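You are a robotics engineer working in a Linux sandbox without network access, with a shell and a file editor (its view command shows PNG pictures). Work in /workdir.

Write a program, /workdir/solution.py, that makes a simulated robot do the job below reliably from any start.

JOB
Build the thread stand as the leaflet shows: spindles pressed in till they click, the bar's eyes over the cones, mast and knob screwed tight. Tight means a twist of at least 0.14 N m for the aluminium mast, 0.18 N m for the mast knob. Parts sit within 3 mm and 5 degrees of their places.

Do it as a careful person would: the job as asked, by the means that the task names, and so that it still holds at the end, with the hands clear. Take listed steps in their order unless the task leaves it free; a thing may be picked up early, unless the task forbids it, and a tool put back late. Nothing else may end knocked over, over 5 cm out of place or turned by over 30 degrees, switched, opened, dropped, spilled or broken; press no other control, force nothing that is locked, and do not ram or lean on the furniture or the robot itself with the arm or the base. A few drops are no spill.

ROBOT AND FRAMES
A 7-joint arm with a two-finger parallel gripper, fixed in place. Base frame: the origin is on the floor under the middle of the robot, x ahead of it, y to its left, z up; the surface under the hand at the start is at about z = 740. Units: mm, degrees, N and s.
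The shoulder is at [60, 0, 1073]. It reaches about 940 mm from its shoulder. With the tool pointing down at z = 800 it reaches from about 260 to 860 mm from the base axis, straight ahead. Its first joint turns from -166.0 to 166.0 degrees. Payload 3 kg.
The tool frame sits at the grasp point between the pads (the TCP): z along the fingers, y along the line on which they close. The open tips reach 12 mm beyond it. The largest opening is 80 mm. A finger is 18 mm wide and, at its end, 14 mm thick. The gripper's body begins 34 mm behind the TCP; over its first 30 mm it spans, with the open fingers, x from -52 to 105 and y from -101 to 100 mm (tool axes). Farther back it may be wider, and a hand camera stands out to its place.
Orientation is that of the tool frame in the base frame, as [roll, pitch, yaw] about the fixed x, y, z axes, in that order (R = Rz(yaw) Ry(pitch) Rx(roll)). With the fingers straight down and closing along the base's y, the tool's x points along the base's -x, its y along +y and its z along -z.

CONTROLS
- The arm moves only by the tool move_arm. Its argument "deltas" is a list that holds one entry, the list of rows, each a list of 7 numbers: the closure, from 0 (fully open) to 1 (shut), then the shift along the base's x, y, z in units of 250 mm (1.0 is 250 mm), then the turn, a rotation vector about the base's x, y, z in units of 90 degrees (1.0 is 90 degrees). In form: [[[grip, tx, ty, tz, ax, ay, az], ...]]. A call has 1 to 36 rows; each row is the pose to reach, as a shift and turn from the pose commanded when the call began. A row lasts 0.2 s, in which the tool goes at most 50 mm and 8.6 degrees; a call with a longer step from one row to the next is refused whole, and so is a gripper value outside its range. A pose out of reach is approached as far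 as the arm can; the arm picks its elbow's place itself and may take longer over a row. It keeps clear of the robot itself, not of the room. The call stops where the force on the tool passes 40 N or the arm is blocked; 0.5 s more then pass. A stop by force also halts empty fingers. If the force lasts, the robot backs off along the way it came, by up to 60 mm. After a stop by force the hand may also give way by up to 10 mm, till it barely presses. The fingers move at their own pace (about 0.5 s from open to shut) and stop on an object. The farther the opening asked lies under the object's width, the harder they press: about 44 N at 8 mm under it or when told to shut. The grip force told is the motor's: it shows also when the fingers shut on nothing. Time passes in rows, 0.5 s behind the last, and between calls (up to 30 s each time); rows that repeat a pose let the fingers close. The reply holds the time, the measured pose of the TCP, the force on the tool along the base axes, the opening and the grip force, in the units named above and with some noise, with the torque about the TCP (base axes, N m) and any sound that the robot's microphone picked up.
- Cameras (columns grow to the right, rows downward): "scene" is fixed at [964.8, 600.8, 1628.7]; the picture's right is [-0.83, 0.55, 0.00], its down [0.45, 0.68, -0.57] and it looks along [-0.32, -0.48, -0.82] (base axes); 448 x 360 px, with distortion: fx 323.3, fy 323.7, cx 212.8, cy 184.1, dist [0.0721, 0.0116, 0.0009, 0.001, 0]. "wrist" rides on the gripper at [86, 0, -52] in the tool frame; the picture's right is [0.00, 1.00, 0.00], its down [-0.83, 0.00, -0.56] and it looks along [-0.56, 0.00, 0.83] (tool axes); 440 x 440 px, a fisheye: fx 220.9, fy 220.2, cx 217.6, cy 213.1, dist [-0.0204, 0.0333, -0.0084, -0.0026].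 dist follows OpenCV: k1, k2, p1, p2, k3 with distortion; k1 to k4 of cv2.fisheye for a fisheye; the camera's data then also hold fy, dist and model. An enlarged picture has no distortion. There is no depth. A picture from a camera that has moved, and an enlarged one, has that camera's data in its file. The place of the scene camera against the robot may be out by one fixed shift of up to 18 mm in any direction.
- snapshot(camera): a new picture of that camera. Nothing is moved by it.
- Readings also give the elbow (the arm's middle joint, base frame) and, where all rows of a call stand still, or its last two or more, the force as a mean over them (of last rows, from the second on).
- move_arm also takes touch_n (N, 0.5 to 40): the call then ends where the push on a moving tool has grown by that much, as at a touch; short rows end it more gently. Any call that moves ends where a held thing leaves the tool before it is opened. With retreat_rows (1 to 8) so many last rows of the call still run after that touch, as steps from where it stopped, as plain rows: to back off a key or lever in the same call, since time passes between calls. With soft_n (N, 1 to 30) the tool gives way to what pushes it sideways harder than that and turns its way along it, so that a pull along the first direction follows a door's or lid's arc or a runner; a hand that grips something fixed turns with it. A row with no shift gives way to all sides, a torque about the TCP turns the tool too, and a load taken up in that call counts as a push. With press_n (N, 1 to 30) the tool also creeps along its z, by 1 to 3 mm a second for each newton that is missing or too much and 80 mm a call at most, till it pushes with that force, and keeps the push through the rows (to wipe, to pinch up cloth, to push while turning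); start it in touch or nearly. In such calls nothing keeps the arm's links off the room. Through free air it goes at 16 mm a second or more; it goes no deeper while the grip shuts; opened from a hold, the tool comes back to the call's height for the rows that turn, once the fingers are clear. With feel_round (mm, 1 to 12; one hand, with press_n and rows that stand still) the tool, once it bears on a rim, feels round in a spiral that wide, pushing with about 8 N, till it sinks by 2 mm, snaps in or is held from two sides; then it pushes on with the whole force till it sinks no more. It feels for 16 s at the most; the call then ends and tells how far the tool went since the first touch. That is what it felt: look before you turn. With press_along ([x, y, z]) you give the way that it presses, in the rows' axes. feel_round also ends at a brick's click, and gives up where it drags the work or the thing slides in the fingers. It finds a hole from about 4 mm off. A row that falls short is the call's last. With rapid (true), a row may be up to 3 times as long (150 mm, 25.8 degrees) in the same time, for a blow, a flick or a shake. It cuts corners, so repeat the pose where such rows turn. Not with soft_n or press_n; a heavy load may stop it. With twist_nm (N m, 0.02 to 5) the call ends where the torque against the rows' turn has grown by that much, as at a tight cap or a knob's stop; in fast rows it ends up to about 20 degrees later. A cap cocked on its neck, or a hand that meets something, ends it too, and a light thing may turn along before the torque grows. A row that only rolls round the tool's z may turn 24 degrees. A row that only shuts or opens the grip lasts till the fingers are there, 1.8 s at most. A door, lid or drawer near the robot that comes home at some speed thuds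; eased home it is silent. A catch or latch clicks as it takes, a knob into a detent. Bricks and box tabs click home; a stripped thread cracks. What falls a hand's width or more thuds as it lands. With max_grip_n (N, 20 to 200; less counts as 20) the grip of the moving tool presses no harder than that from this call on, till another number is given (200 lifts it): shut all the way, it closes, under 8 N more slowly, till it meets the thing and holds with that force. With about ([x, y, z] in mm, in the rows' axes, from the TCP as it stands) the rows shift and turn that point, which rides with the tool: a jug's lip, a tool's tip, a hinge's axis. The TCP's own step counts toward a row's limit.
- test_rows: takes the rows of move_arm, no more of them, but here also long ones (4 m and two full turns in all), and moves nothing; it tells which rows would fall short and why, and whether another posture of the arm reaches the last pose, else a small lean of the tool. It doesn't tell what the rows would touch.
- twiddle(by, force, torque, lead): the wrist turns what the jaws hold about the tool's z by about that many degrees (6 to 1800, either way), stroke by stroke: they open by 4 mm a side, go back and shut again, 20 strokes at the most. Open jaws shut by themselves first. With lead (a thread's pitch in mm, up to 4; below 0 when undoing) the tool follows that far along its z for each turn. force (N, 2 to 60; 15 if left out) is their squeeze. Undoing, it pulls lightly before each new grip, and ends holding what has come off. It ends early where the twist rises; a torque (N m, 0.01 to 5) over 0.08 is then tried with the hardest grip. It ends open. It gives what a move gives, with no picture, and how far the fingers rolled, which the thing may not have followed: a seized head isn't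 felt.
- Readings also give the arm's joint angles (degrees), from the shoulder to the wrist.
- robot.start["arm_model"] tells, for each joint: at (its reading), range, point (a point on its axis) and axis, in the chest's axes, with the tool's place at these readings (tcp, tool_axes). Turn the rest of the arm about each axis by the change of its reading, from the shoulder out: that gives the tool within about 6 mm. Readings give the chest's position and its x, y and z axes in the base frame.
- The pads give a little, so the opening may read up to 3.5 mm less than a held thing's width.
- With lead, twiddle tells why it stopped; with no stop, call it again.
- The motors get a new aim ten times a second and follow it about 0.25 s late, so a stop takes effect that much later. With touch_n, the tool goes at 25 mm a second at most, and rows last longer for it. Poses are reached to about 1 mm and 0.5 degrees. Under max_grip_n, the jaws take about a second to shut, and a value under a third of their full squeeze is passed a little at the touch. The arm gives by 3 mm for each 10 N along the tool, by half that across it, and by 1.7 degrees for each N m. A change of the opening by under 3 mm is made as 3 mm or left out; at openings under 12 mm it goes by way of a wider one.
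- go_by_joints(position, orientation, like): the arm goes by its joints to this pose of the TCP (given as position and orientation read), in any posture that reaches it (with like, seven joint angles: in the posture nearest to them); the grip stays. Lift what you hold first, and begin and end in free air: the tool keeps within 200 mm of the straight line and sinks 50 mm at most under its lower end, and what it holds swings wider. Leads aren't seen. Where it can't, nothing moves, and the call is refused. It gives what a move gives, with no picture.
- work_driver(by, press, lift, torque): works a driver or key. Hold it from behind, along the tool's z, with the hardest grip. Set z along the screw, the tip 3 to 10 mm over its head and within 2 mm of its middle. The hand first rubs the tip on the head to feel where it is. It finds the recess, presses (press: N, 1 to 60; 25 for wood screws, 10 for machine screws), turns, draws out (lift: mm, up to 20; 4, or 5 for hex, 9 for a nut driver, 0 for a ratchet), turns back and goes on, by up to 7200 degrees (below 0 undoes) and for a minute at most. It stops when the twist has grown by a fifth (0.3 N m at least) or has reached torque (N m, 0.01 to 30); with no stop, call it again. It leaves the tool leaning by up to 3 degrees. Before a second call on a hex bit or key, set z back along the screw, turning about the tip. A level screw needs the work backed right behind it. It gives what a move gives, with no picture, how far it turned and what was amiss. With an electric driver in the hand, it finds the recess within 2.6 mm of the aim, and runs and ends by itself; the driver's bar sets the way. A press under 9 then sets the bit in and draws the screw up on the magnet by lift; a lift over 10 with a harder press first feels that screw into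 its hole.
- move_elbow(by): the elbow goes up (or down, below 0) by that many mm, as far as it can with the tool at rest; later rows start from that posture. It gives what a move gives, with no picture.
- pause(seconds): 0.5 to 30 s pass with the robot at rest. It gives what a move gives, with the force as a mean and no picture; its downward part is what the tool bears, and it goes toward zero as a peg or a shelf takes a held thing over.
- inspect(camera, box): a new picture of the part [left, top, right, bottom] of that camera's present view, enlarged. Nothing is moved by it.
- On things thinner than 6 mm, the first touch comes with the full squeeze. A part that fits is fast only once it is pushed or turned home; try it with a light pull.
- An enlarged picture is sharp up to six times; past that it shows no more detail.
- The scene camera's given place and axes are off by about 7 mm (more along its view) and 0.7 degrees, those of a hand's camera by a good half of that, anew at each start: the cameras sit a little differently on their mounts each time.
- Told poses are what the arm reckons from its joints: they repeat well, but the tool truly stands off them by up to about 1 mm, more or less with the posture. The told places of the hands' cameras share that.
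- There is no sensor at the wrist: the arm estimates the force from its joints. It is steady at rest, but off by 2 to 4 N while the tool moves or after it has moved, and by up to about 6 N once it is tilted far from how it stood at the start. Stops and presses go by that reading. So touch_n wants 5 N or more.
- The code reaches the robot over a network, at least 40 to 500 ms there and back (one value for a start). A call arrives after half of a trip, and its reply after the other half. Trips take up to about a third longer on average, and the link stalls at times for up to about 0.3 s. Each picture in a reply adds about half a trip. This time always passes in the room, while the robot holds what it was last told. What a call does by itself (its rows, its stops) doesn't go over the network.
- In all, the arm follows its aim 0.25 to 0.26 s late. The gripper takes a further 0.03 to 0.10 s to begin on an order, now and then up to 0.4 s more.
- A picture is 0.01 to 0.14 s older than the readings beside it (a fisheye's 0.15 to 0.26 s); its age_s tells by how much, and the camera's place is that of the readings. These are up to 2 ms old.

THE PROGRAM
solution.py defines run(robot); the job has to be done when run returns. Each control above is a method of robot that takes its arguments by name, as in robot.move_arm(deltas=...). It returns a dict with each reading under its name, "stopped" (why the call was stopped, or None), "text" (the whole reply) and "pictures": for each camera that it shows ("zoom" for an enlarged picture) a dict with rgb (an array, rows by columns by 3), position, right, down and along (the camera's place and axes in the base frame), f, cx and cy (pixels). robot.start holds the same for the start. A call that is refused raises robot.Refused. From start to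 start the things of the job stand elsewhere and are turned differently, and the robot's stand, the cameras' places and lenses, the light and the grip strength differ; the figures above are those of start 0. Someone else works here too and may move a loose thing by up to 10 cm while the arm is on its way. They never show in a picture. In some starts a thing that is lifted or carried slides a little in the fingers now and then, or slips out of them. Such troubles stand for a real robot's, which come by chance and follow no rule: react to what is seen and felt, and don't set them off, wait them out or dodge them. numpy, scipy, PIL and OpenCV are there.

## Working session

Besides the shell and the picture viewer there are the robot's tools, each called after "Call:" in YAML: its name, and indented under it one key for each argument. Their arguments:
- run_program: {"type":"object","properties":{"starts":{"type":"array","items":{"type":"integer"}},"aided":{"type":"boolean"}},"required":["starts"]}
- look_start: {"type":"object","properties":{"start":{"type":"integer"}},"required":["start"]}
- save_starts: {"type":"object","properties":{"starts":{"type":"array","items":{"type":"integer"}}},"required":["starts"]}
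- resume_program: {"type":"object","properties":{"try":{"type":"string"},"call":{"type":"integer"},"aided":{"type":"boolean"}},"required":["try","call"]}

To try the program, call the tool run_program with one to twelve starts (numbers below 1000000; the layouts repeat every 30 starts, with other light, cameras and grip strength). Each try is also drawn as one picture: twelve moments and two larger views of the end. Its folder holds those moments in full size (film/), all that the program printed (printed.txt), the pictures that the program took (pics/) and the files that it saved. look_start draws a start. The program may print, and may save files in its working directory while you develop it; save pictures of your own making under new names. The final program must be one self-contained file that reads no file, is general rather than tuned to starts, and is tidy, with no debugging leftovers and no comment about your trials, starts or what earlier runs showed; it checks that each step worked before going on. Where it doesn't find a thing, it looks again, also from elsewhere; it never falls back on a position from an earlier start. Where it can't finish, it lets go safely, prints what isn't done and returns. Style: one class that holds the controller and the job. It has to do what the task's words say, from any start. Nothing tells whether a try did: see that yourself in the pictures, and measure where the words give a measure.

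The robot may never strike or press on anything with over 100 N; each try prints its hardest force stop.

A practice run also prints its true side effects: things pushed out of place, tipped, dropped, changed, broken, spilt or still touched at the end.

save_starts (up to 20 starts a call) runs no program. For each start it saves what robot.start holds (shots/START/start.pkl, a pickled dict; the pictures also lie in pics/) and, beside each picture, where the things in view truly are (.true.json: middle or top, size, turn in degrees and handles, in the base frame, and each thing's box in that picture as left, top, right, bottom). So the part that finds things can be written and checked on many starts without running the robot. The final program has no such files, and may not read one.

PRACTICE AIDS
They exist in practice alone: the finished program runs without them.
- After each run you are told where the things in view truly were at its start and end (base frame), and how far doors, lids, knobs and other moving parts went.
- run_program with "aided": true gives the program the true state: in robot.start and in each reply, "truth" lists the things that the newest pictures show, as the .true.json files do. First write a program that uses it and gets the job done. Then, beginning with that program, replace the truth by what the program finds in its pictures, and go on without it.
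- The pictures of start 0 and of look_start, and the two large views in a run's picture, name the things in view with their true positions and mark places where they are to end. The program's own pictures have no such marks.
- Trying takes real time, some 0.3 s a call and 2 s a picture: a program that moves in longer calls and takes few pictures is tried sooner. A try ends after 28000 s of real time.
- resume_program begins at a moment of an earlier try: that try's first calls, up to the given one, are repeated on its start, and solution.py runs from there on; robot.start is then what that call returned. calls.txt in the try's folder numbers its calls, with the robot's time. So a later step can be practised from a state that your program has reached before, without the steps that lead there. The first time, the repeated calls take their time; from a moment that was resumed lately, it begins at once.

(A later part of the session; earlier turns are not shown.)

```bash
cd /workdir && cat src/a_head.py src/b_motion.py
```

```text
"""Builds the thread stand in the leaflet's order: spindles, mast, holders, cones, bar, knob.

Lengths are in mm, angles in degrees, poses are 4 x 4 matrices in the base frame. A thing's own
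frame has its origin in the middle of its underside and z pointing to its top.
"""
import itertools
from collections import namedtuple

import cv2
import numpy as np
from scipy.spatial.transform import Rotation

UP = np.array([0.0, 0.0, 1.0])
TABLE = 740.0
BOARD = 8.0

# The foot: its x runs from the red marks to the blue ones.
SOCKET_X, SOCKET_TOP = 58.0, 30.0
# Where parts are kept on their board, the rack. The other board is the tray.
ON_RACK = {'first spindle': (-70, 45, 8), 'second spindle': (-10, 45, 8), 'mast': (62, 45, 8), 'bar': (-25, -45, 16)}

# Bodies for the collision checks: rounds are (x, y, z0, z1, r0, r1), boxes (x0, x1, y0, y1, z0, z1).
ROUNDS = {
    'spindle': [(0, 0, 0, 105, 6, 6)],
    'mast': [(0, 0, 0, 20, 9, 9), (0, 0, 20, 148, 6, 6), (0, 0, 148, 174, 12, 12), (0, 0, 174, 192, 3, 3)],
    'holder': [(0, 0, 0, 3, 28, 28), (0, 0, 3, 32, 17.3, 15)],
    'cone': [(0, 0, 0, 6, 21, 21), (0, 0, 6, 99, 27, 18.7), (0, 0, 99, 105, 11.5, 11.5)],
    'knob': [(0, 0, 0, 16, 15, 15)],
    'foot': [(-58, 0, 16, 30, 13, 13), (58, 0, 16, 30, 13, 13), (0, 0, 16, 22, 12, 12), (0, 0, 22, 35, 4, 4)],
    'rack': [(-70, 45, 8, 23, 13, 13), (-10, 45, 8, 23, 13, 13), (62, 45, 8, 28, 15.5, 15.5)],
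}
BOXES = {
    'foot': [(-100, 100, -47.5, 47.5, 0, 16)],
    'bar': [(-70, 70, -10, 10, 0, 8)],
    'tray': [(-100, 100, -85, 85, 0, 8)],
    'rack': [(-100, 100, -85, 85, 0, 8), (-68, -60, -63, -27, 8, 16), (10, 18, -63, -27, 8, 16)],
}
# The leaflet is a wedge: its printed face rises from y = 0 and leans back along +y.
LEAFLET_HALF, LEAFLET_LEAN, LEAFLET_TOP, LEAFLET_DEPTH = 210.0, 153.0, 265.0, 193.0

# The hand in the tool frame, and one finger from its pad's face outward.
HAND_BOXES = [(-20, 20, -101, 101, -55, -34), (-23, 23, -101, 101, -80, -55), (-26, 26, -101, 103, -112, -80),
              (-13, 13, 44, 103, -128, -112), (-38, 38, -88, -20, -148, -111), (-52, -30, -17, 17, -84, -47),
              (76, 108, -12, 12, -84, -51), (26, 52, -5, 5, -100, -80), (52, 78, -5, 5, -89, -69)]
HAND_ROUNDS = [(0, 0, -160, -111, 45, 45), (0, 0, -111, -94, 32, 32)]
FINGER_BOXES = [(-9, 9, 0, 14, -7, 12), (-10, 10, 8, 21, -17, -7), (-11, 11, 11, 27, -34, -17)]
CAMERA_AT = np.array([86.0, 0.0, -52.0])
CAMERA_ALONG = np.array([-0.5629, 0.0, 0.8265])

# Colours as ranges of log(red / green), log(blue / green) and log(brightness / the picture's median).
COLOURS = {
    'red': (0.45, 9, -0.5, 0.4, -9, 9), 'blue': (-9, 0.1, 0.3, 9, -9, 9), 'yellow': (-0.1, 0.33, -9, -0.55, -9, 9),
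    'orange': (0.37, 1.1, -9, -0.55, -9, 9), 'wood': (-0.02, 0.45, -1.0, -0.08, -0.6, 9),
    'white': (-0.06, 0.17, -0.2, 0.12, -0.05, 9), 'iron': (-0.03, 0.4, -0.3, 0.25, -9, 0.1),
    'metal': (-0.2, 0.3, -0.5, 0.2, -9, 9), 'mat': (-0.4, -0.02, -0.35, 0.1, -9, 9),
}
# What shows of a turned part: rings (z, r), flanks (z0, r0, z1, r1) and belts of colour (z, r, colour).
TURNED = {
    'spindle': ([(105, 5), (104, 6), (1, 6)], [(2, 6, 103, 6)], [(z, 6, 'wood') for z in (25, 50, 75, 100)]),
    'mast': ([(191.3, 2), (174, 12), (151, 12), (18, 9), (0, 9)],
             [(1, 9, 17, 9), (22, 6, 146, 6), (151, 12, 173, 12), (176, 3, 189, 3)],
             [(60, 6, 'metal'), (120, 6, 'metal'), (160, 12, 'metal')]),
    'holder': ([(31.1, 6.5), (32, 13.5), (3, 28), (0.5, 28), (0, 6.5)], [(4, 17.3, 30, 15)],
               [(32, 11, 'white'), (3, 23, 'white'), (0, 20, 'white'), (18, 16, 'white')]),
    'cone': ([(105, 11.5), (105, 10), (98.5, 17.5), (96, 18.7), (7.7, 26.9), (0, 20.8)],
             [(9, 26.9, 95, 18.8), (100, 11.8, 105, 11.5)],
             [(15, 26.4, None), (40, 24, None), (65, 22, None), (90, 19.6, None)]),
    'knob': ([(16, 12.1), (12, 14.7), (0, 14.7), (0, 3)], [(1, 14.9, 11, 14.9)],
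             [(16, 8, 'orange'), (6, 15, 'orange'), (0, 10, 'orange')]),
}
# How a thing may rest, as (tilt of its z, height of its middle), and the slack of its pose about that.
RESTS = {
    'spindle': [(0, 52.5), (90, 6)], 'mast': [(0, 96), (89, 11)], 'holder': [(0, 16), (180, 16), (115, 19)],
    'cone': [(0, 52.5), (95, 22.5), (180, 52.5)], 'knob': [(0, 8), (90, 15), (180, 8)], 'bar': [(0, 4)],
    'foot': [(0, 17.5)], 'tray': [(0, 4)], 'leaflet': [(0, LEAFLET_TOP / 2)],
}
FOUND = 0.27
FLANK = 0.15
BASE = 0.1
POWER = 0.5
DOUBT = [0.005, 0.01, 0.04]
FLAT_SLACK = np.array([5.0, 5, 0, 0, 0, 3])
FREE_SLACK = np.array([4.0, 4, 4, 8, 8, 8])
HELD_SLACK = np.array([0.15, 0.4, 0.5, 0.1, 0.4, 0.1])
SWINGS = 7 * np.sinh(np.arange(-70, 71) * 0.04)

# The steps in the leaflet's order, each with the place of its part on the foot.
SEATS = {
    'first spindle': (-SOCKET_X, 0, 16), 'second spindle': (SOCKET_X, 0, 16), 'mast': (0, 0, 22),
    'first holder': (-SOCKET_X, 0, 30), 'second holder': (SOCKET_X, 0, 30),
    'red cone': (-SOCKET_X, 0, 33), 'blue cone': (SOCKET_X, 0, 33), 'bar': (0, 0, 197), 'knob': (0, 0, 205),
}
# How a part is handled: the points (x, z) to take it at; then, as heights over its seat, where it enters,
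# where it is surely in and where the hand stops; last, the play of the fit.
Handling = namedtuple('Handling', 'points entry inside low play')
HANDLING = {
    'spindle': Handling([(0, 85), (0, 78), (0, 55)], 14, 7, 1.3, 1.8),
    'mast': Handling([(0, 168), (0, 160), (0, 120)], 13, 8.5, 5, 1.4),
    'holder': Handling([(0, 28), (0, 32), (0, 22)], 91, 75, 37, 1.8),
    'cone': Handling([(0, 86), (0, 77), (0, 62), (0, 46), (0, 30), (0, 17)], 88, 15, 0, 3.5),
    'bar': Handling([(0, 13.5), (0, 15), (24, 13.5), (-24, 13.5), (48, 14), (-48, 14)], 17, 9, 0, 1.1),
    'knob': Handling([(0, 15), (0, 17.5), (0, 10)], 9, 7.9, 6.5, 1.1),
}
GRIP_TILTS = (0, 12, 24, 36, 48, 60, 75, 90, 115, 135, 155)
# The twist that a thread is tightened to (N m), and its pitch.
THREADS = {'mast': (0.3, 1.25), 'knob': (0.25, 1.0)}
HOVER = 25.0


def unit(v):
    v = np.asarray(v, float)
    return v / (np.linalg.norm(v, axis=-1, keepdims=True) + 1e-12)


def turn(vector):
    """Rotation matrices for rotation vectors in degrees."""
    vector = np.asarray(vector, float)
    return Rotation.from_rotvec(vector.reshape(-1, 3), degrees=True).as_matrix().reshape(vector.shape + (3,))


def turn_vector(matrix):
    return Rotation.from_matrix(matrix.reshape(-1, 3, 3)).as_rotvec(degrees=True).reshape(matrix.shape[:-1])


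def pose(place=(0, 0, 0), axes=np.eye(3)):
    place, axes = np.asarray(place, float), np.asarray(axes, float)
    out = np.zeros(np.broadcast_shapes(place.shape[:-1], axes.shape[:-2]) + (4, 4))
    out[..., :3, :3], out[..., :3, 3], out[..., 3, 3] = axes, place, 1.0
    return out


def shifted(poses, by):
    return pose(poses[..., :3, 3] + by, poses[..., :3, :3])


def apply(poses, points):
    return np.asarray(points, float) @ np.swapaxes(poses[..., :3, :3], -1, -2) + poses[..., None, :3, 3]


def yawed(yaw):
    return turn(np.multiply.outer(yaw, UP))


def tool_axes(yaw, tilt=0.0):
    """The tool pointing down with its x at this yaw, then tilted so that the camera's side rises."""
    return yawed(yaw) @ turn(np.multiply.outer(tilt, [0.0, -1.0, 0.0])) @ np.diag([1.0, -1.0, -1.0])


def swing(start, end):
    """The shortest rotation vector that takes one direction to another."""
    across = np.cross(start, end)
    angle = np.degrees(np.arctan2(np.linalg.norm(across, axis=-1), np.sum(start * end, axis=-1)))
    return unit(across) * angle[..., None]


def angle_between(a, b):
    return np.degrees(np.arccos(np.clip(np.sum(unit(a) * unit(b), axis=-1), -1, 1)))


def between(a, b, part):
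    """Poses that lie these parts of the way from a to b."""
    part = np.asarray(part, float)[..., None]
    return pose(a[:3, 3] + part * (b - a)[:3, 3], turn(part * turn_vector(b[:3, :3] @ a[:3, :3].T)) @ a[:3, :3])


def near(a, b, distance, angle):
    return (np.linalg.norm(a[:3, 3] - b[:3, 3]) < distance
            and np.linalg.norm(turn_vector(a[:3, :3] @ b[:3, :3].T)) < angle)


def skin(boxes=(), rounds=(), gap=8.0):
    """Points on the surface of these bodies."""
    def spread(a, b):
        return np.linspace(a, b, max(2, int(np.ceil(abs(b - a) / gap)) + 1))
    points = []
    for box in boxes:
        grid = np.array(list(itertools.product(*(spread(*box[i:i + 2]) for i in (0, 2, 4)))))
        points.append(grid[(np.isclose(grid, box[0::2]) | np.isclose(grid, box[1::2])).any(axis=1)])
    for x, y, z0, z1, r0, r1 in rounds:
        around = np.linspace(0, 2 * np.pi, max(8, int(2 * np.pi * r0 / gap)), endpoint=False)
        for z in spread(z0, z1):
            r = np.interp(z, (z0, z1), (r0, r1))
            points.append(np.c_[x + r * np.cos(around), y + r * np.sin(around), np.full(len(around), z)])
    return np.vstack(points)


def distance_to(kind, points):
    """Signed distance from points in a thing's own frame to its body."""
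    def outside(*gaps):
        return np.sqrt(sum(np.maximum(g, 0) ** 2 for g in gaps)) + np.minimum(np.maximum.reduce(gaps), 0)
    x, y, z = np.moveaxis(points, -1, 0)
    if kind == 'leaflet':
        face = (z * LEAFLET_LEAN - y * LEAFLET_TOP) / np.hypot(LEAFLET_LEAN, LEAFLET_TOP)
        return outside(np.abs(x) - LEAFLET_HALF, np.maximum.reduce([face, z - LEAFLET_TOP, y - LEAFLET_DEPTH]))
    gaps = [outside(np.maximum(x0 - x, x - x1), np.maximum(y0 - y, y - y1), np.maximum(z0 - z, z - z1))
            for x0, x1, y0, y1, z0, z1 in BOXES.get(kind, ())]
    gaps += [outside(np.hypot(x - cx, y - cy) - np.interp(z, (z0, z1), (r0, r1)), np.maximum(z0 - z, z - z1))
             for cx, cy, z0, z1, r0, r1 in ROUNDS.get(kind, ())]
    return np.minimum.reduce(gaps)


def ring(x, y, z, radius, count=16):
    around = np.linspace(0, 2 * np.pi, count, endpoint=False)
    cos, sin, zero = np.cos(around), np.sin(around), np.zeros(count)
    return np.c_[x + radius * cos, y + radius * sin, z + zero, -sin, cos, zero]


def stroke(start, end, gap=6.0):
    """Points and directions along a straight edge."""
    way = np.subtract(end, start)
    count = max(2, int(np.linalg.norm(way) / gap))
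    return np.c_[start + np.outer((np.arange(count) + 0.5) / count, way), np.tile(unit(way), (count, 1))]


def oblong(x, y, z, half_x, half_y, gap=6.0, corner=0.0):
    edges = [stroke((x - half_x + corner, y + s * half_y, z), (x + half_x - corner, y + s * half_y, z), gap) for s in (-1, 1)]
    edges += [stroke((x + s * half_x, y - half_y + corner, z), (x + s * half_x, y + half_y - corner, z), gap) for s in (-1, 1)]
    return np.vstack(edges)


def flat_look(kind):
    """The edges (points and directions) and the colour spots of a thing that is not turned."""
    def spots(xs, ys, z, colour):
        return [((x, y, z), colour) for x in xs for y in ys]
    if kind == 'foot':
        edges = [oblong(x, y, 16, 14, 4, 3.0) for x in (-SOCKET_X, SOCKET_X) for y in (-36, 36)]
        edges += [oblong(0, 0, 13, 100, 47.5, 9.0, 27)]
        edges += [ring(x, 0, SOCKET_TOP, r, 12) for x in (-SOCKET_X, SOCKET_X) for r in (13, 6.5)]
        colours = spots((-66, -50), (-36, 36), 16, 'red') + spots((50, 66), (-36, 36), 16, 'blue')
        colours += spots((-85, -28, 28, 85), (-18, 18), 16, 'iron')
    elif kind == 'bar':
        edges = [oblong(0, 0, 8, 70, 10, 4.0), ring(0, 0, 8, 3.5)]
        edges += [ring(x, 0, 8, r, 12) for x in (-SOCKET_X, SOCKET_X) for r in (4, 6)]
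        colours = spots((-45, -30, -15, 15, 30, 45), (-4, 4), 8, 'yellow')
    elif kind == 'leaflet':
        corners = [[(x, 0, 1), (x, LEAFLET_LEAN, LEAFLET_TOP)] for x in (-LEAFLET_HALF, LEAFLET_HALF)]
        edges = [stroke(*side, 10.0) for side in corners] + [stroke(*side, 10.0) for side in zip(*corners)]
        colours = [spot for part in (0.03, 0.25, 0.5, 0.75, 0.97) for spot in
                   spots((-200, -140, -60, 60, 140, 200), [part * LEAFLET_LEAN], part * LEAFLET_TOP, 'white')]
    else:
        edges = [oblong(0, 0, BOARD, 100, 85, 9.0)]
        colours = spots((-90, -35, 30, 90), (-76, -10, 20, 76), BOARD, 'wood')
    return np.vstack(edges), colours


def turned_look(kind, eye):
    """The same for a turned part, seen from an eye in the plane of its x and z."""
    rings, flanks, belts = TURNED[kind]
    edges = [ring(0, 0, z, r, int(12 + r)) for z, r in rings]
    for z0, r0, z1, r1 in flanks:
        cos = np.clip((r0 + (r1 - r0) / (z1 - z0) * (eye[2] - z0)) / eye[0], -1, 1)
        for sin in np.sqrt(1 - cos ** 2) * np.array([-1, 1]):
            edge = stroke((r0 * cos, r0 * sin, z0), (r1 * cos, r1 * sin, z1), 4.0)
            edges.append(edge * (1, 1, 1, *[sin != 0] * 3))
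    return np.vstack(edges), [(point[:3], colour) for z, r, colour in belts for point in ring(0, 0, z, r, 7)]


def bearing_of(vector):
    return np.degrees(np.arctan2(vector[..., 1], vector[..., 0]))


def kind_of(name):
    return name.split()[-1]


class Setback(Exception):
    """A step did not work as planned; it may be tried again."""


class ThreadStandBuilder:

    def __init__(self, robot):
        self.robot = robot
        self.reading = robot.start
        self.aim = self.tool
        self.heard = ''
        model = robot.start['arm_model']
        chest = pose(robot.start['chest position'], np.array(robot.start['chest axes']).T)
        self.joint_zero = np.array(model['at'], float)
        self.joint_range = np.array(model['range'], float)
        self.joint_points = apply(chest, model['point'])
        self.joint_axes = unit(np.array(model['axis']) @ chest[:3, :3].T)
        self.tool_zero = chest @ pose(model['tcp'], Rotation.from_matrix(np.array(model['tool_axes']).T).as_matrix())
        self.hand_skin = skin(HAND_BOXES, HAND_ROUNDS)
        self.finger_skin = skin(FINGER_BOXES, gap=6.0)
        self.closure = float(np.clip(1 - robot.start['gripper_width'] / 80, 0, 1))
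        self.camera_error = np.zeros(6)
        self.floor = TABLE + LEAFLET_TOP
        self.overviews = []
        self.calibrated = False
        self.looks = {}
        self.things = {}
        self.held = None
        self.in_hand = None
        self.built = []
        self.lenses = {camera: self.view_of(picture, camera == 'wrist')
                       for camera, picture in robot.start['pictures'].items()}

    # ------------------------------------------------------------------ readings

    def call(self, control, **arguments):
        reply = getattr(self.robot, control)(**arguments)
        if 'position' in reply:
            self.reading = reply
        self.heard += ' '.join(line for line in reply['text'].splitlines() if line.startswith('heard'))
        if self.held:
            self.things[self.held] = self.tool @ self.in_hand
        if control == 'twiddle':
            self.closure = float(np.clip(1 - self.opening / 80, 0, 1))
        if control == 'twiddle' or reply.get('stopped') or 'press_n' in arguments:
            self.aim = self.tool
        return reply

    @property
    def tool(self):
        axes = Rotation.from_euler('xyz', self.reading['orientation'], degrees=True).as_matrix()
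        return pose(self.reading['position'], axes)

    @property
    def joints(self):
        return np.array(self.reading['joint angles'], float)

    @property
    def opening(self):
        return self.reading['gripper_width']

    # ------------------------------------------------------------------ kinematics

    def forward(self, joints):
        """The tool's poses and the joints' points and axes, for rows of joint angles."""
        angles = np.radians(joints - self.joint_zero)
        axes, shift = np.tile(np.eye(3), (len(joints), 1, 1)), np.zeros((len(joints), 3))
        points, directions = np.empty((2, len(joints), 7, 3))
        for i, (point, (x, y, z)) in enumerate(zip(self.joint_points, self.joint_axes)):
            points[:, i], directions[:, i] = axes @ point + shift, axes @ (x, y, z)
            cross, angle = np.array([[0, -z, y], [z, 0, -x], [-y, x, 0]]), angles[:, i, None, None]
            axes = axes @ (np.eye(3) + np.sin(angle) * cross + (1 - np.cos(angle)) * (cross @ cross))
            shift = points[:, i] - axes @ point
        return pose(shift, axes) @ self.tool_zero, points, directions

    def converge(self, joints, goals, rounds, elbow_up=False):
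        """Takes the least joint motion toward the goals, as the arm does. Gives joints and their room."""
        for _ in range(rounds + 1):
            tools, points, directions = self.forward(joints)
            miss = np.c_[(goals[:, :3, 3] - tools[:, :3, 3]) / 1000,
                         np.radians(turn_vector(goals[:, :3, :3] @ np.swapaxes(tools[:, :3, :3], 1, 2)))]
            slopes = np.concatenate([np.cross(directions, tools[:, None, :3, 3] - points) / 1000, directions], axis=2)
            if elbow_up:
                slopes[:, 2] = 0
            normal = np.swapaxes(slopes, 1, 2) @ slopes + 1e-4 * np.eye(6)
            step = np.degrees(slopes @ np.linalg.solve(normal, miss[..., None]))[..., 0]
            joints = joints + step / np.maximum(1, np.abs(step).max(axis=1, keepdims=True) / 30)
        if elbow_up:
            joints[:, 6] = (joints[:, 6] - self.joint_range[6].mean() + 180) % 360 + self.joint_range[6].mean() - 180
        room = np.minimum(joints - self.joint_range[:, 0], self.joint_range[:, 1] - joints).min(axis=1)
        stretched, folded = joints[:, 3] - 36, 145 - joints[:, 5]
        return joints, np.where(np.abs(miss).max(axis=1) < 0.002, np.minimum.reduce([room, stretched, folded]), -90)

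    def postures(self, goals):
        """Elbow-up joint angles for tool poses, with the degrees left to the nearest limit."""
        wrists = goals[:, :3, 3] - 200 * goals[:, :3, 2] - self.joint_points[0]
        bearing = bearing_of(wrists)
        seeds = np.tile([0.0, 20, 0, 100, 0, 60, 0], (len(goals), 1))
        seeds[:, 0], seeds[:, 6] = bearing, bearing + 180 - self.split(goals)[1]
        return self.converge(self.converge(seeds, goals, 10, elbow_up=True)[0], goals, 3)

    @staticmethod
    def split(poses):
        """A tool's orientation as the swing of its z from straight down, and the yaw before that swing."""
        lean = swing(-UP, poses[..., :3, 2])
        level = np.swapaxes(turn(lean), -1, -2) @ poses[..., :3, :3]
        return lean, bearing_of(level[..., 0])

    # ------------------------------------------------------------------ clearance

    def clearance(self, tools, joints=None, opening=None, load=None, things=None, cap=30.0):
        """For each tool pose, the gap from hand, load (points in the tool frame) and arm to all around."""
        half = (self.opening if opening is None else opening) / 2
        finger = self.finger_skin + (0, half, 0)
        own = np.vstack([self.hand_skin, finger, finger * (1, -1, 1)] + ([] if load is None else [load]))
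        points, radii = apply(tools, own), np.zeros(len(own))
        if joints is not None:
            centres, sizes = self.arm_balls(joints)
            points, radii = np.concatenate([points, centres], axis=1), np.r_[radii, sizes]
        points = points.astype(np.float32)
        gaps = np.minimum(cap, (points[..., 2] - radii).min(axis=1) - self.floor)
        for name, where in (self.things if things is None else things).items():
            if name == self.held:
                continue
            kind = kind_of(name)
            local = (points - where[:3, 3].astype(np.float32)) @ where[:3, :3].astype(np.float32)
            low, high = self.bounds(kind)
            slack = (cap + radii)[:, None]
            rows, columns = np.nonzero(((local > low - slack) & (local < high + slack)).all(axis=2))
            if len(rows):
                doubt = 4.0 if kind == 'leaflet' else 0.0
                np.minimum.at(gaps, rows, distance_to(kind, local[rows, columns]) - radii[columns] - doubt)
        return gaps

    @staticmethod
    def bounds(kind):
        if kind == 'leaflet':
            return np.array([-LEAFLET_HALF, 0, 0]) - 8, np.array([LEAFLET_HALF, LEAFLET_DEPTH, LEAFLET_TOP]) + 8
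        boxes = list(BOXES.get(kind, ())) + [(x - r, x + r, y - r, y + r, z0, z1)
                                             for x, y, z0, z1, r, _ in ROUNDS.get(kind, ())]
        return np.min(boxes, axis=0)[0::2], np.max(boxes, axis=0)[1::2]

    def arm_balls(self, joints):
        """Balls that enclose the arm from the elbow to the flange."""
        tools, points, directions = self.forward(joints)
        elbow, wrist, along, side = points[:, 3], points[:, 5], directions[:, 4], directions[:, 5]
        housing = [tools[:, :3, 3] - back * tools[:, :3, 2] for back in (180, 207, 235)]
        balls = [(centre, 50) for centre in housing]
        balls += [(elbow + aside * directions[:, 3], 60) for aside in (-58, -20, 20, 58)]
        balls += [((housing[1] + wrist) / 2, 56)]
        balls += [(wrist - back * along + aside * side, size) for back, aside, size in
                  ((0, 0, 58), (0, 70, 58), (60, 82, 46), (115, 80, 46), (170, 55, 54), (215, 15, 60), (260, 0, 60),
                   (305, 0, 60))]
        return np.stack([centre for centre, _ in balls], axis=1), np.array([size for _, size in balls], float)

    @staticmethod
    def skin_of(name):
        return skin(BOXES.get(kind_of(name), ()), ROUNDS.get(kind_of(name), ()))

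    def width_in(self, name, in_hand, margin=0.0):
        """How wide a part is between the pads, or within a margin about them."""
        x, y, z = apply(in_hand, skin(BOXES.get(kind_of(name), ()), ROUNDS.get(kind_of(name), ()), gap=3.0)).T
        return 2 * np.abs(y[(np.abs(x) < 9 + margin) & (np.abs(z - 3) < 9 + margin)]).max(initial=0)

    def opening_for(self, name, in_hand):
        return min(80.0, self.width_in(name, in_hand, 2.0) + 13)

    def load_points(self):
        """The held thing's surface in the tool frame."""
        return apply(self.in_hand, self.skin_of(self.held)) if self.held else None

    # ------------------------------------------------------------------ moving

    def line(self, start, end, spin=0, step=40.0, turn_step=7.5):
        """Poses from start (left out) to end; spin adds whole turns of yaw to the shorter way round."""
        (lean0, yaw0), (lean1, yaw1) = self.split(start), self.split(end)
        yaw = (yaw1 - yaw0 + 180) % 360 - 180 + 360 * spin
        shift = end[:3, 3] - start[:3, 3]
        count = max(np.linalg.norm(shift) / step, (abs(yaw) + np.linalg.norm(lean1 - lean0)) / turn_step, 1)
        part = np.linspace(0, 1, int(np.ceil(count)) + 1)[1:]
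        return pose(start[:3, 3] + part[:, None] * shift,
                    turn(lean0 + part[:, None] * (lean1 - lean0)) @ tool_axes(yaw0 + part * yaw))

    def run_rows(self, poses, **options):
        """Drives the tool through these poses, easing into the last. Gives the reason if it was stopped.

        Rows count from the pose last commanded, which is kept in self.aim and checked against the readings.
        """
        if not options:
            before = poses[-2] if len(poses) > 1 else self.aim
            poses = np.concatenate([poses[:-1], between(before, poses[-1], [0.6, 0.85, 0.95, 0.985, 1.0])])
        poses = np.concatenate([poses, poses[-1:]])
        for chunk in np.array_split(poses, 1 + len(poses) // 20):
            rows = np.c_[np.full(len(chunk), self.closure), (chunk - self.aim)[:, :3, 3] / 250,
                         turn_vector(chunk[:, :3, :3] @ self.aim[:3, :3].T) / 90]
            stopped = self.call('move_arm', deltas=[rows.tolist()], **options)['stopped']
            if stopped:
                return stopped
            self.aim = chunk[-1]
        if np.linalg.norm(self.reading['force']) < 4.5:
            self.aim = between(self.aim, self.tool, 0.25 if near(self.aim, self.tool, 1.8, 0.8) else 0.9)
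        return None

    def slide(self, goal, step=15.0, **options):
        """A straight move that may end at a touch. Gives the reason if it was stopped."""
        return self.run_rows(self.line(self.aim, goal, step=step, turn_step=5.0), **options)

    def set_opening(self, width, **options):
        self.closure = float(np.clip(1 - width / 80, 0, 1))
        return self.call('move_arm', deltas=[[[self.closure] + [0.0] * 6] * 2], **options)

    def routes(self, start, goal):
        """Corner poses of ways from start to goal, the low and short ones first."""
        low = min(start[2, 3], goal[2, 3])
        outward = np.zeros(3)
        if 'leaflet' in self.things:
            outward = -self.things['leaflet'][:3, 1]
        yield [goal], 0
        for height in (low + 30, low + 70, low + 120, low + 180, 1080, 1160, 1240):
            above = [shifted(end, UP * max(0, height - end[2, 3])) for end in (start, goal)]
            yield above + [goal], 1
            for push in (70, 140):
                yield [above[0]] + [shifted(end, outward * push) for end in above] + [above[1], goal], 2
            for pull in (70, 160):
                inner = [shifted(end, -pull * unit(end[:3, 3] * (1, 1, 0))) for end in above]
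                yield inner + [goal], 1

    def find_way(self, goal):
        """Rows to the goal that keep clear of all things and of the joints' limits, or None."""
        start, load = self.aim, self.load_points()
        goal_joints, _ = self.postures(goal[None])
        ends = self.clearance(np.array([start, goal]), np.array([self.joints, goal_joints[0]]), load=load)
        start_room = self.converge(self.joints[None], start[None], 1)[1][0]
        turn_needed = (self.split(goal)[1] - self.split(start)[1] + 180) % 360 - 180
        change = goal_joints[0] - self.joints
        spin = int(np.round((change[0] + change[2] - change[6] - turn_needed) / 360))
        for (most, slope), (corners, turning_leg) in itertools.product(((20, 0.05), (8, 0)), self.routes(start, goal)):
            corners = [start] + corners
            legs = [self.line(a, b, spin * (i == turning_leg), 30.0 if self.held else 45.0)
                    for i, (a, b) in enumerate(zip(corners, corners[1:]))
                    if not np.allclose(a, b, atol=0.01) or (spin and i == turning_leg)]
            if not legs:
                return goal[None]
            rows = np.concatenate(legs)
            fine = np.concatenate([self.line(a, b, step=12.0, turn_step=4.0) for a, b in zip([start, *rows], rows)])

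            def wanted(poses):
                away = [np.linalg.norm(poses[:, :3, 3] - end[:3, 3], axis=1) for end in (start, goal)]
                return np.minimum(most, np.minimum(*(gap - 1.5 + slope * d for gap, d in zip(ends, away))))
            if (self.clearance(fine, load=load) < wanted(fine)).any():
                continue
            joints = [self.joints]
            for row in rows:
                after, room = self.converge(joints[-1][None], row[None], 2)
                if room[0] < min(3, start_room - 1):
                    break
                joints.append(after[0])
            else:
                if (self.clearance(rows, np.array(joints[1:]), load=load) >= wanted(rows) - 3).all():
                    return rows
        return None

    def lift_elbow(self, swivel=8.0):
        """Brings the elbow back to the top if it has swung aside by more than this."""
        if abs(self.joints[2]) > swivel:
            self.call('move_elbow', by=150)

    def travel(self, goal):
        """Takes the tool to a pose in free air."""
        self.lift_elbow(30)
        rows = self.find_way(goal)
        if rows is None:
            self.lift_elbow(0)
            rows = self.find_way(goal)
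        if rows is None:
            raise Setback('no clear way')
        self.follow(rows)

    def follow(self, rows):
        stopped = self.run_rows(rows)
        if stopped:
            raise Setback(f'stopped on the way: {stopped}')
```

```bash
cd /workdir && cat src/c_camera.py src/d_match.py
```

```text
    # ------------------------------------------------------------------ pictures

    def view_of(self, picture, wrist):
        view = {key: picture[key] for key in ('f', 'cx', 'cy')}
        view.update(rgb=np.asarray(picture['rgb']), eye=np.array(picture['position'], float),
                    axes=unit([picture[key] for key in ('right', 'down', 'along')]),
                    fy=picture.get('fy', picture['f']), model=picture.get('model'), dist=picture.get('dist'),
                    tool=self.tool if wrist else None, opening=self.opening, maps={})
        return view

    def snapshot(self, camera='wrist'):
        return self.view_of(self.call('snapshot', camera=camera)['pictures'][camera], camera == 'wrist')

    def close_up(self, place, size, camera='wrist'):
        """An enlarged picture that shows about `size` mm around a place."""
        lens = self.lenses[camera]
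        if camera == 'wrist':
            moved = self.tool @ np.linalg.inv(lens['tool'])
            lens = dict(lens, eye=apply(moved, [lens['eye']])[0], axes=lens['axes'] @ moved[:3, :3].T, tool=self.tool)
        middle, distance = self.project(lens, np.asarray(place, float))
        height, width = lens['rgb'].shape[:2]
        half = np.clip(np.arctan(size / 2 / distance) * lens['f'], 36, 140)
        middle = np.clip(middle, half, np.array([width, height]) - half)
        box = [int(round(v)) for v in (*(middle - half), *(middle + half))]
        return self.view_of(self.call('inspect', camera=camera, box=box)['pictures']['zoom'], camera == 'wrist')

    def true_camera(self, view, error=None):
        """A view's eye and axes, with the hand camera's mounting error taken out."""
        if view['tool'] is None:
            return view['eye'], view['axes']
        error, tool = self.camera_error if error is None else error, view['tool'][:3, :3]
        return view['eye'] + tool @ error[:3], view['axes'] @ turn(tool @ error[3:]).T

    def project(self, view, points, error=None):
        """Pixels of points, and their distances from the camera."""
        eye, axes = self.true_camera(view, error)
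        x, y, z = np.moveaxis((points - eye) @ axes.T, -1, 0)
        off_axis, k = np.hypot(x, y) + 1e-9, view['dist']
        if view['model'] == 'fisheye':
            angle = np.minimum(np.arctan2(off_axis, z), 1.5)
            scale = angle * np.polyval([*k[::-1], 1], angle ** 2) / off_axis
        else:
            scale = 1 / np.maximum(z, 0.2 * off_axis)
            if view['model']:
                scale = scale * np.polyval([k[4], k[1], k[0], 1], np.minimum((off_axis * scale) ** 2, 1.5))
        pixels = np.stack([view['f'] * x * scale + view['cx'], view['fy'] * y * scale + view['cy']], axis=-1)
        return pixels, np.hypot(off_axis, z)

    def hidden(self, points, eye, bodies, depth=1.0):
        """Which points lie behind one of these (kind, pose) bodies, seen from the eye(s)."""
        reach = np.linalg.norm(eye - points, axis=-1, keepdims=True)
        steps = np.minimum(np.r_[2:20:2, 20:100:4, 100:340:8], reach - 25)
        rays = points[..., None, :] + steps[..., None] * ((eye - points) / reach)[..., None, :]
        covered = np.zeros(rays.shape[:-1], bool)
        for kind, where in bodies:
            local = (rays - where[:3, 3]) @ where[:3, :3]
            low, high = self.bounds(kind)
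            near = ((local > low) & (local < high)).all(axis=-1)
            if near.any():
                covered[near] |= distance_to(kind, local[near]) < -depth
        return covered.any(axis=-1)

    def bodies(self, *but):
        return [(kind_of(name), where) for name, where in self.things.items() if name not in but]

    def go_to_view(self, place, name=None, others=(), distance=230.0, tilts=(0, 17, 34), yaw_apart=0):
        """Aims the hand camera at a place, from a side that adds to the other views."""
        grid = np.array(list(itertools.product(np.arange(0, 360, 15.0), tilts, (1.0, 1.25, 1.6))))
        axes = tool_axes(grid[:, 0], grid[:, 1])
        eyes = place - (distance * grid[:, 2:]) * (axes @ CAMERA_ALONG)
        goals = pose(eyes - axes @ CAMERA_AT, axes)
        joints, room = self.postures(goals)
        merit = -np.abs(joints - self.joints).sum(axis=1) / 100 - 4 * grid[:, 2]
        if name in SEATS:
            merit -= grid[:, 1] / 15
        for view in others:
            merit += np.minimum(angle_between(view['eye'] - place, eyes - place), 42) / 6
            merit += np.minimum(angle_between(view['tool'][:3, 0] * (1, 1, 0), axes[..., 0] * (1, 1, 0)), yaw_apart) / 10
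        around = place + skin(rounds=[(0, 0, 0, 8, 14, 14)], gap=12.0)
        good = np.flatnonzero(room > 8)
        good = good[self.clearance(goals[good], joints[good], load=self.load_points()) > 22]
        merit[good] -= 12 * self.hidden(around[None], eyes[good, None], self.bodies(name, self.held)).mean(axis=1)
        for best in good[np.argsort(-merit[good])][:12]:
            rows = self.find_way(goals[best])
            if rows is not None:
                return self.follow(rows)
        raise Setback('no place to look from')

    # ------------------------------------------------------------------ matching shapes to pictures

    def middle(self, name):
        return np.mean(self.bounds(kind_of(name)), axis=0)

    def look_of(self, name, thin=1):
        """A thing's edges and colour spots; for a turned part, as seen from 60 angles off its axis."""
        kind = kind_of(name)
        if (name, thin) not in self.looks:
            if kind in TURNED:
                angles = np.radians(np.arange(1.5, 180, 3))
                eyes = self.middle(name) + 260 * np.c_[np.sin(angles), 0 * angles, np.cos(angles)]
                looks = [turned_look(kind, eye) for eye in eyes]
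            else:
                looks = [flat_look(kind)]
            edges = np.array([edge[::thin] for edge, _ in looks])
            spots = np.array([[point for point, _ in spot] for _, spot in looks], float)
            points = np.concatenate([edges[..., :3], spots], axis=1)
            shown = np.ones(points.shape[:2], bool)
            if kind in TURNED:
                shown = ~self.hidden(points, eyes[:, None], [(kind, np.eye(4))], depth=0.4)
            colours = [list(COLOURS).index(colour or name.split()[0]) for _, colour in looks[0][1]]
            self.looks[name, thin] = points, edges[..., 3:], shown, np.array(colours)
        return self.looks[name, thin]

    def outline(self, name, poses, view, thin=1):
        """For each pose: the edge points and spots in the base frame, the edges' directions, and what shows."""
        points, directions, shown, _ = self.look_of(name, thin)
        eye = apply(np.linalg.inv(poses), [view['eye']])[:, 0] - self.middle(name)
        side, facing = np.zeros(len(poses), int), (angle_between(eye, UP) < 81)[:, None] | (name != 'bar')
        if kind_of(name) in TURNED:
            side = np.minimum(angle_between(eye, UP) // 3, 59).astype(int)
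            poses = poses @ pose(axes=yawed(bearing_of(eye)))
        return apply(poses, points[side]), directions[side] @ np.swapaxes(poses[:, :3, :3], 1, 2), shown[side] & facing

    def open_pixels(self, view, name=None):
        """Where the picture shows neither the hand nor, unless that is sought, the leaflet."""
        leaflet = self.things.get('leaflet') if name not in ('leaflet', self.held) else None
        key = 'open', leaflet is not None and leaflet.tobytes()
        if key not in view['maps']:
            mask = np.zeros(view['rgb'].shape[:2], np.uint8)
            mask[3:-3, 3:-3] = 1
            shapes = []
            if view['tool'] is not None:
                fingers = [skin([box], gap=30.0) + (0, view['opening'] / 2, 0) for box in FINGER_BOXES]
                palm = [skin([(-20, 20, y, y + 20, -55, -31.5)], gap=30.0) for y in range(-100, 100, 20)]
                shapes = [apply(view['tool'], shape) for shape in fingers + [f * (1, -1, 1) for f in fingers] + palm]
                if view['model']:
                    rows, columns = np.indices(mask.shape)
                    mask[np.hypot(columns - view['cx'], rows - view['cy']) > 1.12 * view['f']] = 0
            if leaflet is not None:
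                shapes += [apply(leaflet, [(x + dx, p * LEAFLET_LEAN, p * LEAFLET_TOP) for dx in (0, 60) for p in (q, q + 0.25)])
                           for x in np.arange(-LEAFLET_HALF, LEAFLET_HALF, 60) for q in np.arange(0, 1, 0.25)]
            for shape in shapes:
                hull = cv2.convexHull(np.round(self.project(view, shape)[0]).astype(np.int32))
                cv2.fillConvexPoly(mask, hull, 0)
            view['maps'][key] = cv2.erode(mask, np.ones((5, 5), np.uint8)).astype(bool)
        return view['maps'][key]

    @staticmethod
    def shades(view):
        """The picture at a common brightness."""
        if 'shades' not in view['maps']:
            image = cv2.GaussianBlur(view['rgb'].astype(np.float32), (0, 0), 0.8)
            view['maps']['shades'] = image / (np.median(image) + 30)
        return view['maps']['shades']

    def colour_map(self, view):
        """How well each pixel agrees with each of the colours, from 0 to 1."""
        if 'colours' not in view['maps']:
            logs = np.log(cv2.GaussianBlur(view['rgb'].astype(np.float32), (0, 0), 0.7) + 8)
            light = logs.mean(axis=2)
            light = light - np.median(light[self.open_pixels(view, 'leaflet')])
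            values = np.dstack([logs[..., 0] - logs[..., 1], logs[..., 2] - logs[..., 1], light])
            maps = [np.minimum(values - limits[0::2], limits[1::2] - values) / (0.06, 0.1, 0.3)
                    for limits in np.array(list(COLOURS.values()))]
            view['maps']['colours'] = np.clip(np.min(maps, axis=3) + 0.7, 0, 1).astype(np.float32)
        return view['maps']['colours']

    def edge_map(self, view, blur):
        """Edges as complex numbers that point at twice the angle of their normals, spread by `blur` pixels."""
        blur = 2 ** (np.round(2 * np.log2(max(blur, 1.0))) / 2)
        if blur not in view['maps']:
            image = self.shades(view)
            across, down = (cv2.Sobel(image, cv2.CV_32F, *order) / 8 for order in ((1, 0), (0, 1)))
            field = np.dstack([(across ** 2 - down ** 2).sum(axis=2), 2 * (across * down).sum(axis=2)])
            field /= cv2.dilate(np.linalg.norm(field, axis=2), np.ones((5, 5), np.uint8))[..., None] + 0.02 ** 2
            field = cv2.GaussianBlur(field, (0, 0), blur) * np.hypot(1, blur / 1.1)
            field = field[..., 0] + 1j * field[..., 1]
            view['maps'][blur] = field / np.maximum(1, np.abs(field))
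        return view['maps'][blur]

    @staticmethod
    def pixel_index(view, pixels):
        limits = np.array(view['rgb'].shape[1::-1]) - 1
        columns, rows = np.moveaxis(np.clip(pixels + 0.5, 0, limits).astype(int), -1, 0)
        return rows, columns

    def evidence(self, name, poses, view, blur, thin=1, covered=None):
        """What a view says for a thing at each of these poses.

        Per edge point: how well it lies on an edge (within `blur` mm), the angle that it spans, its distance, whether
        the thing shows it and whether the view does. Then the sum of the spots' colour matches, and their number.
        """
        points, directions, shown = self.outline(name, poses, view, thin)
        count = directions.shape[1]
        pixels, distance = self.project(view, points)
        along = (self.project(view, points[:, :count] + directions)[0] - pixels[:, :count]) @ (1, 1j)
        length = np.abs(along) + 1e-9
        rows, columns = self.pixel_index(view, pixels)
        seen = shown & self.open_pixels(view, name)[rows, columns]
        if covered is not None:
            seen &= ~covered
        field = self.edge_map(view, blur * view['f'] / np.median(distance))[rows[:, :count], columns[:, :count]]
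        spots = self.colour_map(view)[self.look_of(name, thin)[3], rows[:, count:], columns[:, count:]]
        return (-(field * np.conj(along / length) ** 2).real, length / view['f'], distance[:, :count], shown[:, :count],
                seen[:, :count], (spots * seen[:, count:]).sum(axis=1), seen[:, count:].sum(axis=1))

    def covers(self, name, poses, views):
        """For each view and pose, which of a thing's points lie behind other things."""
        return [self.hidden(self.outline(name, poses, view)[0], view['eye'], self.bodies(name, 'leaflet')) for view in views]

    def score(self, name, poses, views, blur=0.6, thin=1, covers=None):
        """How well a thing at each of these poses explains the views' edges and colours, from 0 to 1."""
        if covers is None:
            covers = self.covers(name, poses, views) if len(poses) == 1 and thin == 1 else [None] * len(views)
        sums = np.zeros((5, len(poses)))
        for view, covered in zip(views, covers):
            edges, span, distance, shown, seen, *spots = self.evidence(name, poses, view, blur, thin, covered)
            length = span * distance
            sums += [(edges * length * seen).sum(axis=1), (length * seen).sum(axis=1), *spots,
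                     (length * shown).sum(axis=1) / len(views)]
        least = sums[4] * (0.3 if len(views) == 1 else 0.9)
        off_colour = 0.85 * (1 - sums[2] / np.maximum(sums[3], 1))
        return np.maximum(sums[0], 0) / np.maximum(sums[1], least) * (1 - off_colour)

    def held_support(self, name, poses, views, blur):
        """How much of the views' edges a held part explains at each pose, and how much of its outline they show."""
        weight = np.where(np.abs(self.look_of(name)[1][..., 2]).max(axis=0) > 0.5, FLANK, 1)
        sums = np.zeros((2, len(poses)))
        for view in views:
            edges, span, distance, _, seen, _, _ = self.evidence(name, poses, view, blur)
            span = span * weight * seen * (distance / 100) ** POWER
            sums += [((edges - BASE) * span).sum(axis=1), span.sum(axis=1)]
        return sums

    def nudged(self, name, poses, by, frame=None):
        """Poses shifted by by[:3] and turned by by[3:], about the thing's middle or in the given frame."""
        if frame is None:
            frame = pose(apply(poses, [self.middle(name)])[..., 0, :])
        shift, twist = (np.einsum('...ij,...j->...i', frame[..., :3, :3], part) for part in (by[..., :3], by[..., 3:]))
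        if kind_of(name) in TURNED:
            twist = twist - poses[..., :3, 2] * np.sum(twist * poses[..., :3, 2], axis=-1, keepdims=True)
        return pose(frame[..., :3, 3] + shift, turn(twist)) @ shifted(poses, -frame[..., :3, 3])

    def climb(self, name, poses, views, slack, frame=None, blur=3.0, tries=50):
        """Improves each pose by random steps that shrink; slack gives their first size."""
        random = np.random.default_rng(0)
        covers = [np.repeat(covered, tries, axis=0) for covered in self.covers(name, poses, views)]
        for size in (1, 1, 0.7, 0.7, 0.5, 0.35, 0.25, 0.15):
            steps = random.normal(size=(len(poses), tries, 6)) * slack * size * random.uniform(0.2, 1, (len(poses), tries, 1))
            steps[:, 0] = 0
            trials = self.nudged(name, poses[:, None], steps, frame)
            scores = self.score(name, trials.reshape(-1, 4, 4), views, blur * size, covers=covers).reshape(len(poses), tries)
            poses = trials[np.arange(len(poses)), scores.argmax(axis=1)]
        return poses[np.argsort(-scores.max(axis=1))]

    def edge_matches(self, name, where, view, reach):
        """Pairs a thing's edge points with the picture's nearest clear edges, up to `reach` mm away."""
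        points, directions, shown = (part[0] for part in self.outline(name, where[None], view))
        points, shown = points[:len(directions)], shown[:len(directions)]
        pixels, distance = self.project(view, points)
        along = self.project(view, points + directions)[0] - pixels
        weight = np.linalg.norm(along, axis=1) * distance / view['f']
        keep = shown & (weight > 0.15) & self.open_pixels(view, name)[self.pixel_index(view, pixels)]
        others = self.bodies(name, 'leaflet') + ([] if kind_of(name) in TURNED else [(kind_of(name), where)])
        keep[keep] = ~self.hidden(points[keep], self.true_camera(view)[0], others)
        if not keep.any():
            return None
        pixels, normals, scale = pixels[keep], unit(along[keep, ::-1] * (1, -1)), view['f'] / np.median(distance)
        span = max(1.5, reach * scale)
        offsets = np.arange(-np.ceil(span) - 2, np.ceil(span) + 2.1, 0.5)
        profile = 0
        for aside in (-1.2, 0, 1.2):
            at = (pixels + aside * unit(along[keep]))[:, None] + offsets[:, None] * normals[:, None]
            profile = profile + cv2.remap(self.shades(view), at.astype(np.float32), None, cv2.INTER_LINEAR,
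                                          borderMode=cv2.BORDER_REPLICATE) / 3
        slope, offsets = np.linalg.norm(profile[:, 2:] - profile[:, :-2], axis=2), offsets[2:-2]
        before, slope, after = slope[:, :-2], slope[:, 1:-1], slope[:, 2:]
        clear = slope / (slope + 0.04) * (slope >= before) * (slope > after) * (slope > 0.008)
        best = np.arange(len(pixels)), (clear * np.exp(-(offsets / span) ** 2)).argmax(axis=1)
        offset = offsets[best[1]] + 0.25 * (after - before)[best] / np.maximum((2 * slope - before - after)[best], 1e-6)
        return (apply(np.linalg.inv(where), points[keep]), pixels + np.clip(offset, -span - 2, span + 2)[:, None] * normals,
                normals / (0.5 + 0.1 * scale), clear[best] * weight[keep])

    def fit(self, name, where, views, slack, frame=None, reach=2.0, seen_at=None):
        """Least-squares fit of a pose to the views' edges.

        Given the pose at which each view alone shows the thing, the camera's mounting is fitted too.
        """
        calibrate = seen_at is not None
        spread = np.r_[slack, [5.0] * 3 + [0.6] * 3 if calibrate else [0.0] * 6]
        free = np.flatnonzero(spread)
        known, x = np.r_[np.zeros(6), self.camera_error * (not calibrate)], np.zeros(len(free))
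        if calibrate:
            x[-6:] = self.camera_error / spread[6:]

        def unpack(x):
            values = known.copy()
            values[free] += x * spread[free]
            return self.nudged(name, where, values[:6], frame), values[6:]

        def misses(x, matches):
            moved, error = unpack(x)
            return np.concatenate([np.sum((self.project(view, apply(moved, points), error)[0] - pixels) * normals, axis=1)
                                   for view, (points, pixels, normals, _) in matches])
        for part in (1, 1, 0.6, 0.4, 0.3):
            moved, self.camera_error = unpack(x)
            matches = [(view, self.edge_matches(name, seen, view, reach * part))
                       for view, seen in zip(views, seen_at or [moved] * len(views))]
            matches = [match for match in matches if match[1] is not None]
            if not matches:
                break
            trust = np.concatenate([match[3] for _, match in matches])
            for tolerance in (30, 10, 3) if seen_at else (1.5 * reach * part,) * 3:
                miss = misses(x, matches)
                slopes = np.array([misses(x + step, matches) - miss for step in 0.001 * np.eye(len(x))]) / 0.001
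                weighted = slopes * trust / (1 + (miss / tolerance) ** 2)
                x = x - np.linalg.solve(weighted @ slopes.T + np.eye(len(x)), weighted @ miss + x)
            seen_at = None
        moved, self.camera_error = unpack(x)
        return moved

    def search(self, name, views):
        """The pose within reach that best explains the views, and its score."""
        kind, middle = kind_of(name), self.middle(name)
        loose, width = kind in TURNED or kind == 'bar', np.ptp(self.bounds(kind), axis=0)[:2].min()
        step = {'leaflet': 16.0, 'tray': 12.0, 'rack': 12.0, 'foot': 8.0, 'cone': 8.0}.get(kind, 5.0)
        places = np.array(list(itertools.product(np.arange(-1000, 1000, step), repeat=2)))
        places = places[(np.hypot(*places.T) < 1000) & (np.hypot(*places.T) > 250)]
        if 'foot' in self.things and name != 'foot':
            places = places[np.linalg.norm(places - self.things['foot'][:2, 3], axis=1) < (650 if loose else 480)]
        for other, where in self.things.items():
            if other not in (name, self.held) and kind_of(other) == kind:
                places = places[np.linalg.norm(places - apply(where, [middle])[0, :2], axis=1) > 0.8 * width]
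        colour = np.bincount(self.look_of(name)[3]).argmax()
        found = []
        for (tilt, height), support in itertools.product(RESTS[kind], (0, BOARD, 2 * BOARD) if loose else (0,)):
            round_ = kind in TURNED and tilt % 180 == 0
            yaws = np.arange(0, 180 if kind in ('bar', 'tray') else 360, 360 if round_ else 15 if kind in TURNED else 6.0)
            axes = yawed(yaws) @ turn([0.0, tilt, 0])
            centres = np.c_[places, np.full(len(places), TABLE + support + height)]
            share = self.colour_share(views, centres, colour, width / 4)
            likely = np.argsort(-share)[:min(np.sum(share > 0.4), 24000 // len(axes))]
            poses = pose(centres[likely, None] - axes @ middle, axes).reshape(-1, 4, 4)
            scores = np.concatenate([self.score(name, poses[i:i + 2000], views, 0.7 * step, thin=3)
                                     for i in range(0, len(poses), 2000)] + [[]])
            found += [(scores[i], poses[i]) for i in np.argsort(-scores)[:200]]
        starts = []
        for _, where in sorted(found, key=lambda item: -item[0]):
            marks = np.vstack([middle, np.diag([0, 0, 30] if kind in TURNED else [60, 0, 0])])
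            if len(starts) < 10 and all(np.abs(apply(where, marks) - apply(other, marks)).max() > 2 * step for other in starts):
                starts.append(where)
        if not starts:
            return None, 0.0
        slack = FREE_SLACK if loose else FLAT_SLACK * (step / 8)
        best = self.climb(name, np.array(starts), views, slack, blur=0.6 * step)[0]
        return best, self.score(name, best[None], views, 2.0)[0]

    def colour_share(self, views, places, colour, size):
        """The mean share of a colour within `size` mm of places, over the views that show them."""
        total, count = np.zeros((2, len(places)))
        for view in views:
            pixels, distance = self.project(view, places)
            at = self.pixel_index(view, pixels)
            seen = self.open_pixels(view)[at]
            if seen.any():
                blur = size * view['f'] / np.median(distance[seen])
                total += seen * cv2.GaussianBlur(self.colour_map(view)[colour], (0, 0), blur)[at]
                count += seen
        return total / np.maximum(count, 1) - 0.2 / (count + 1)
```

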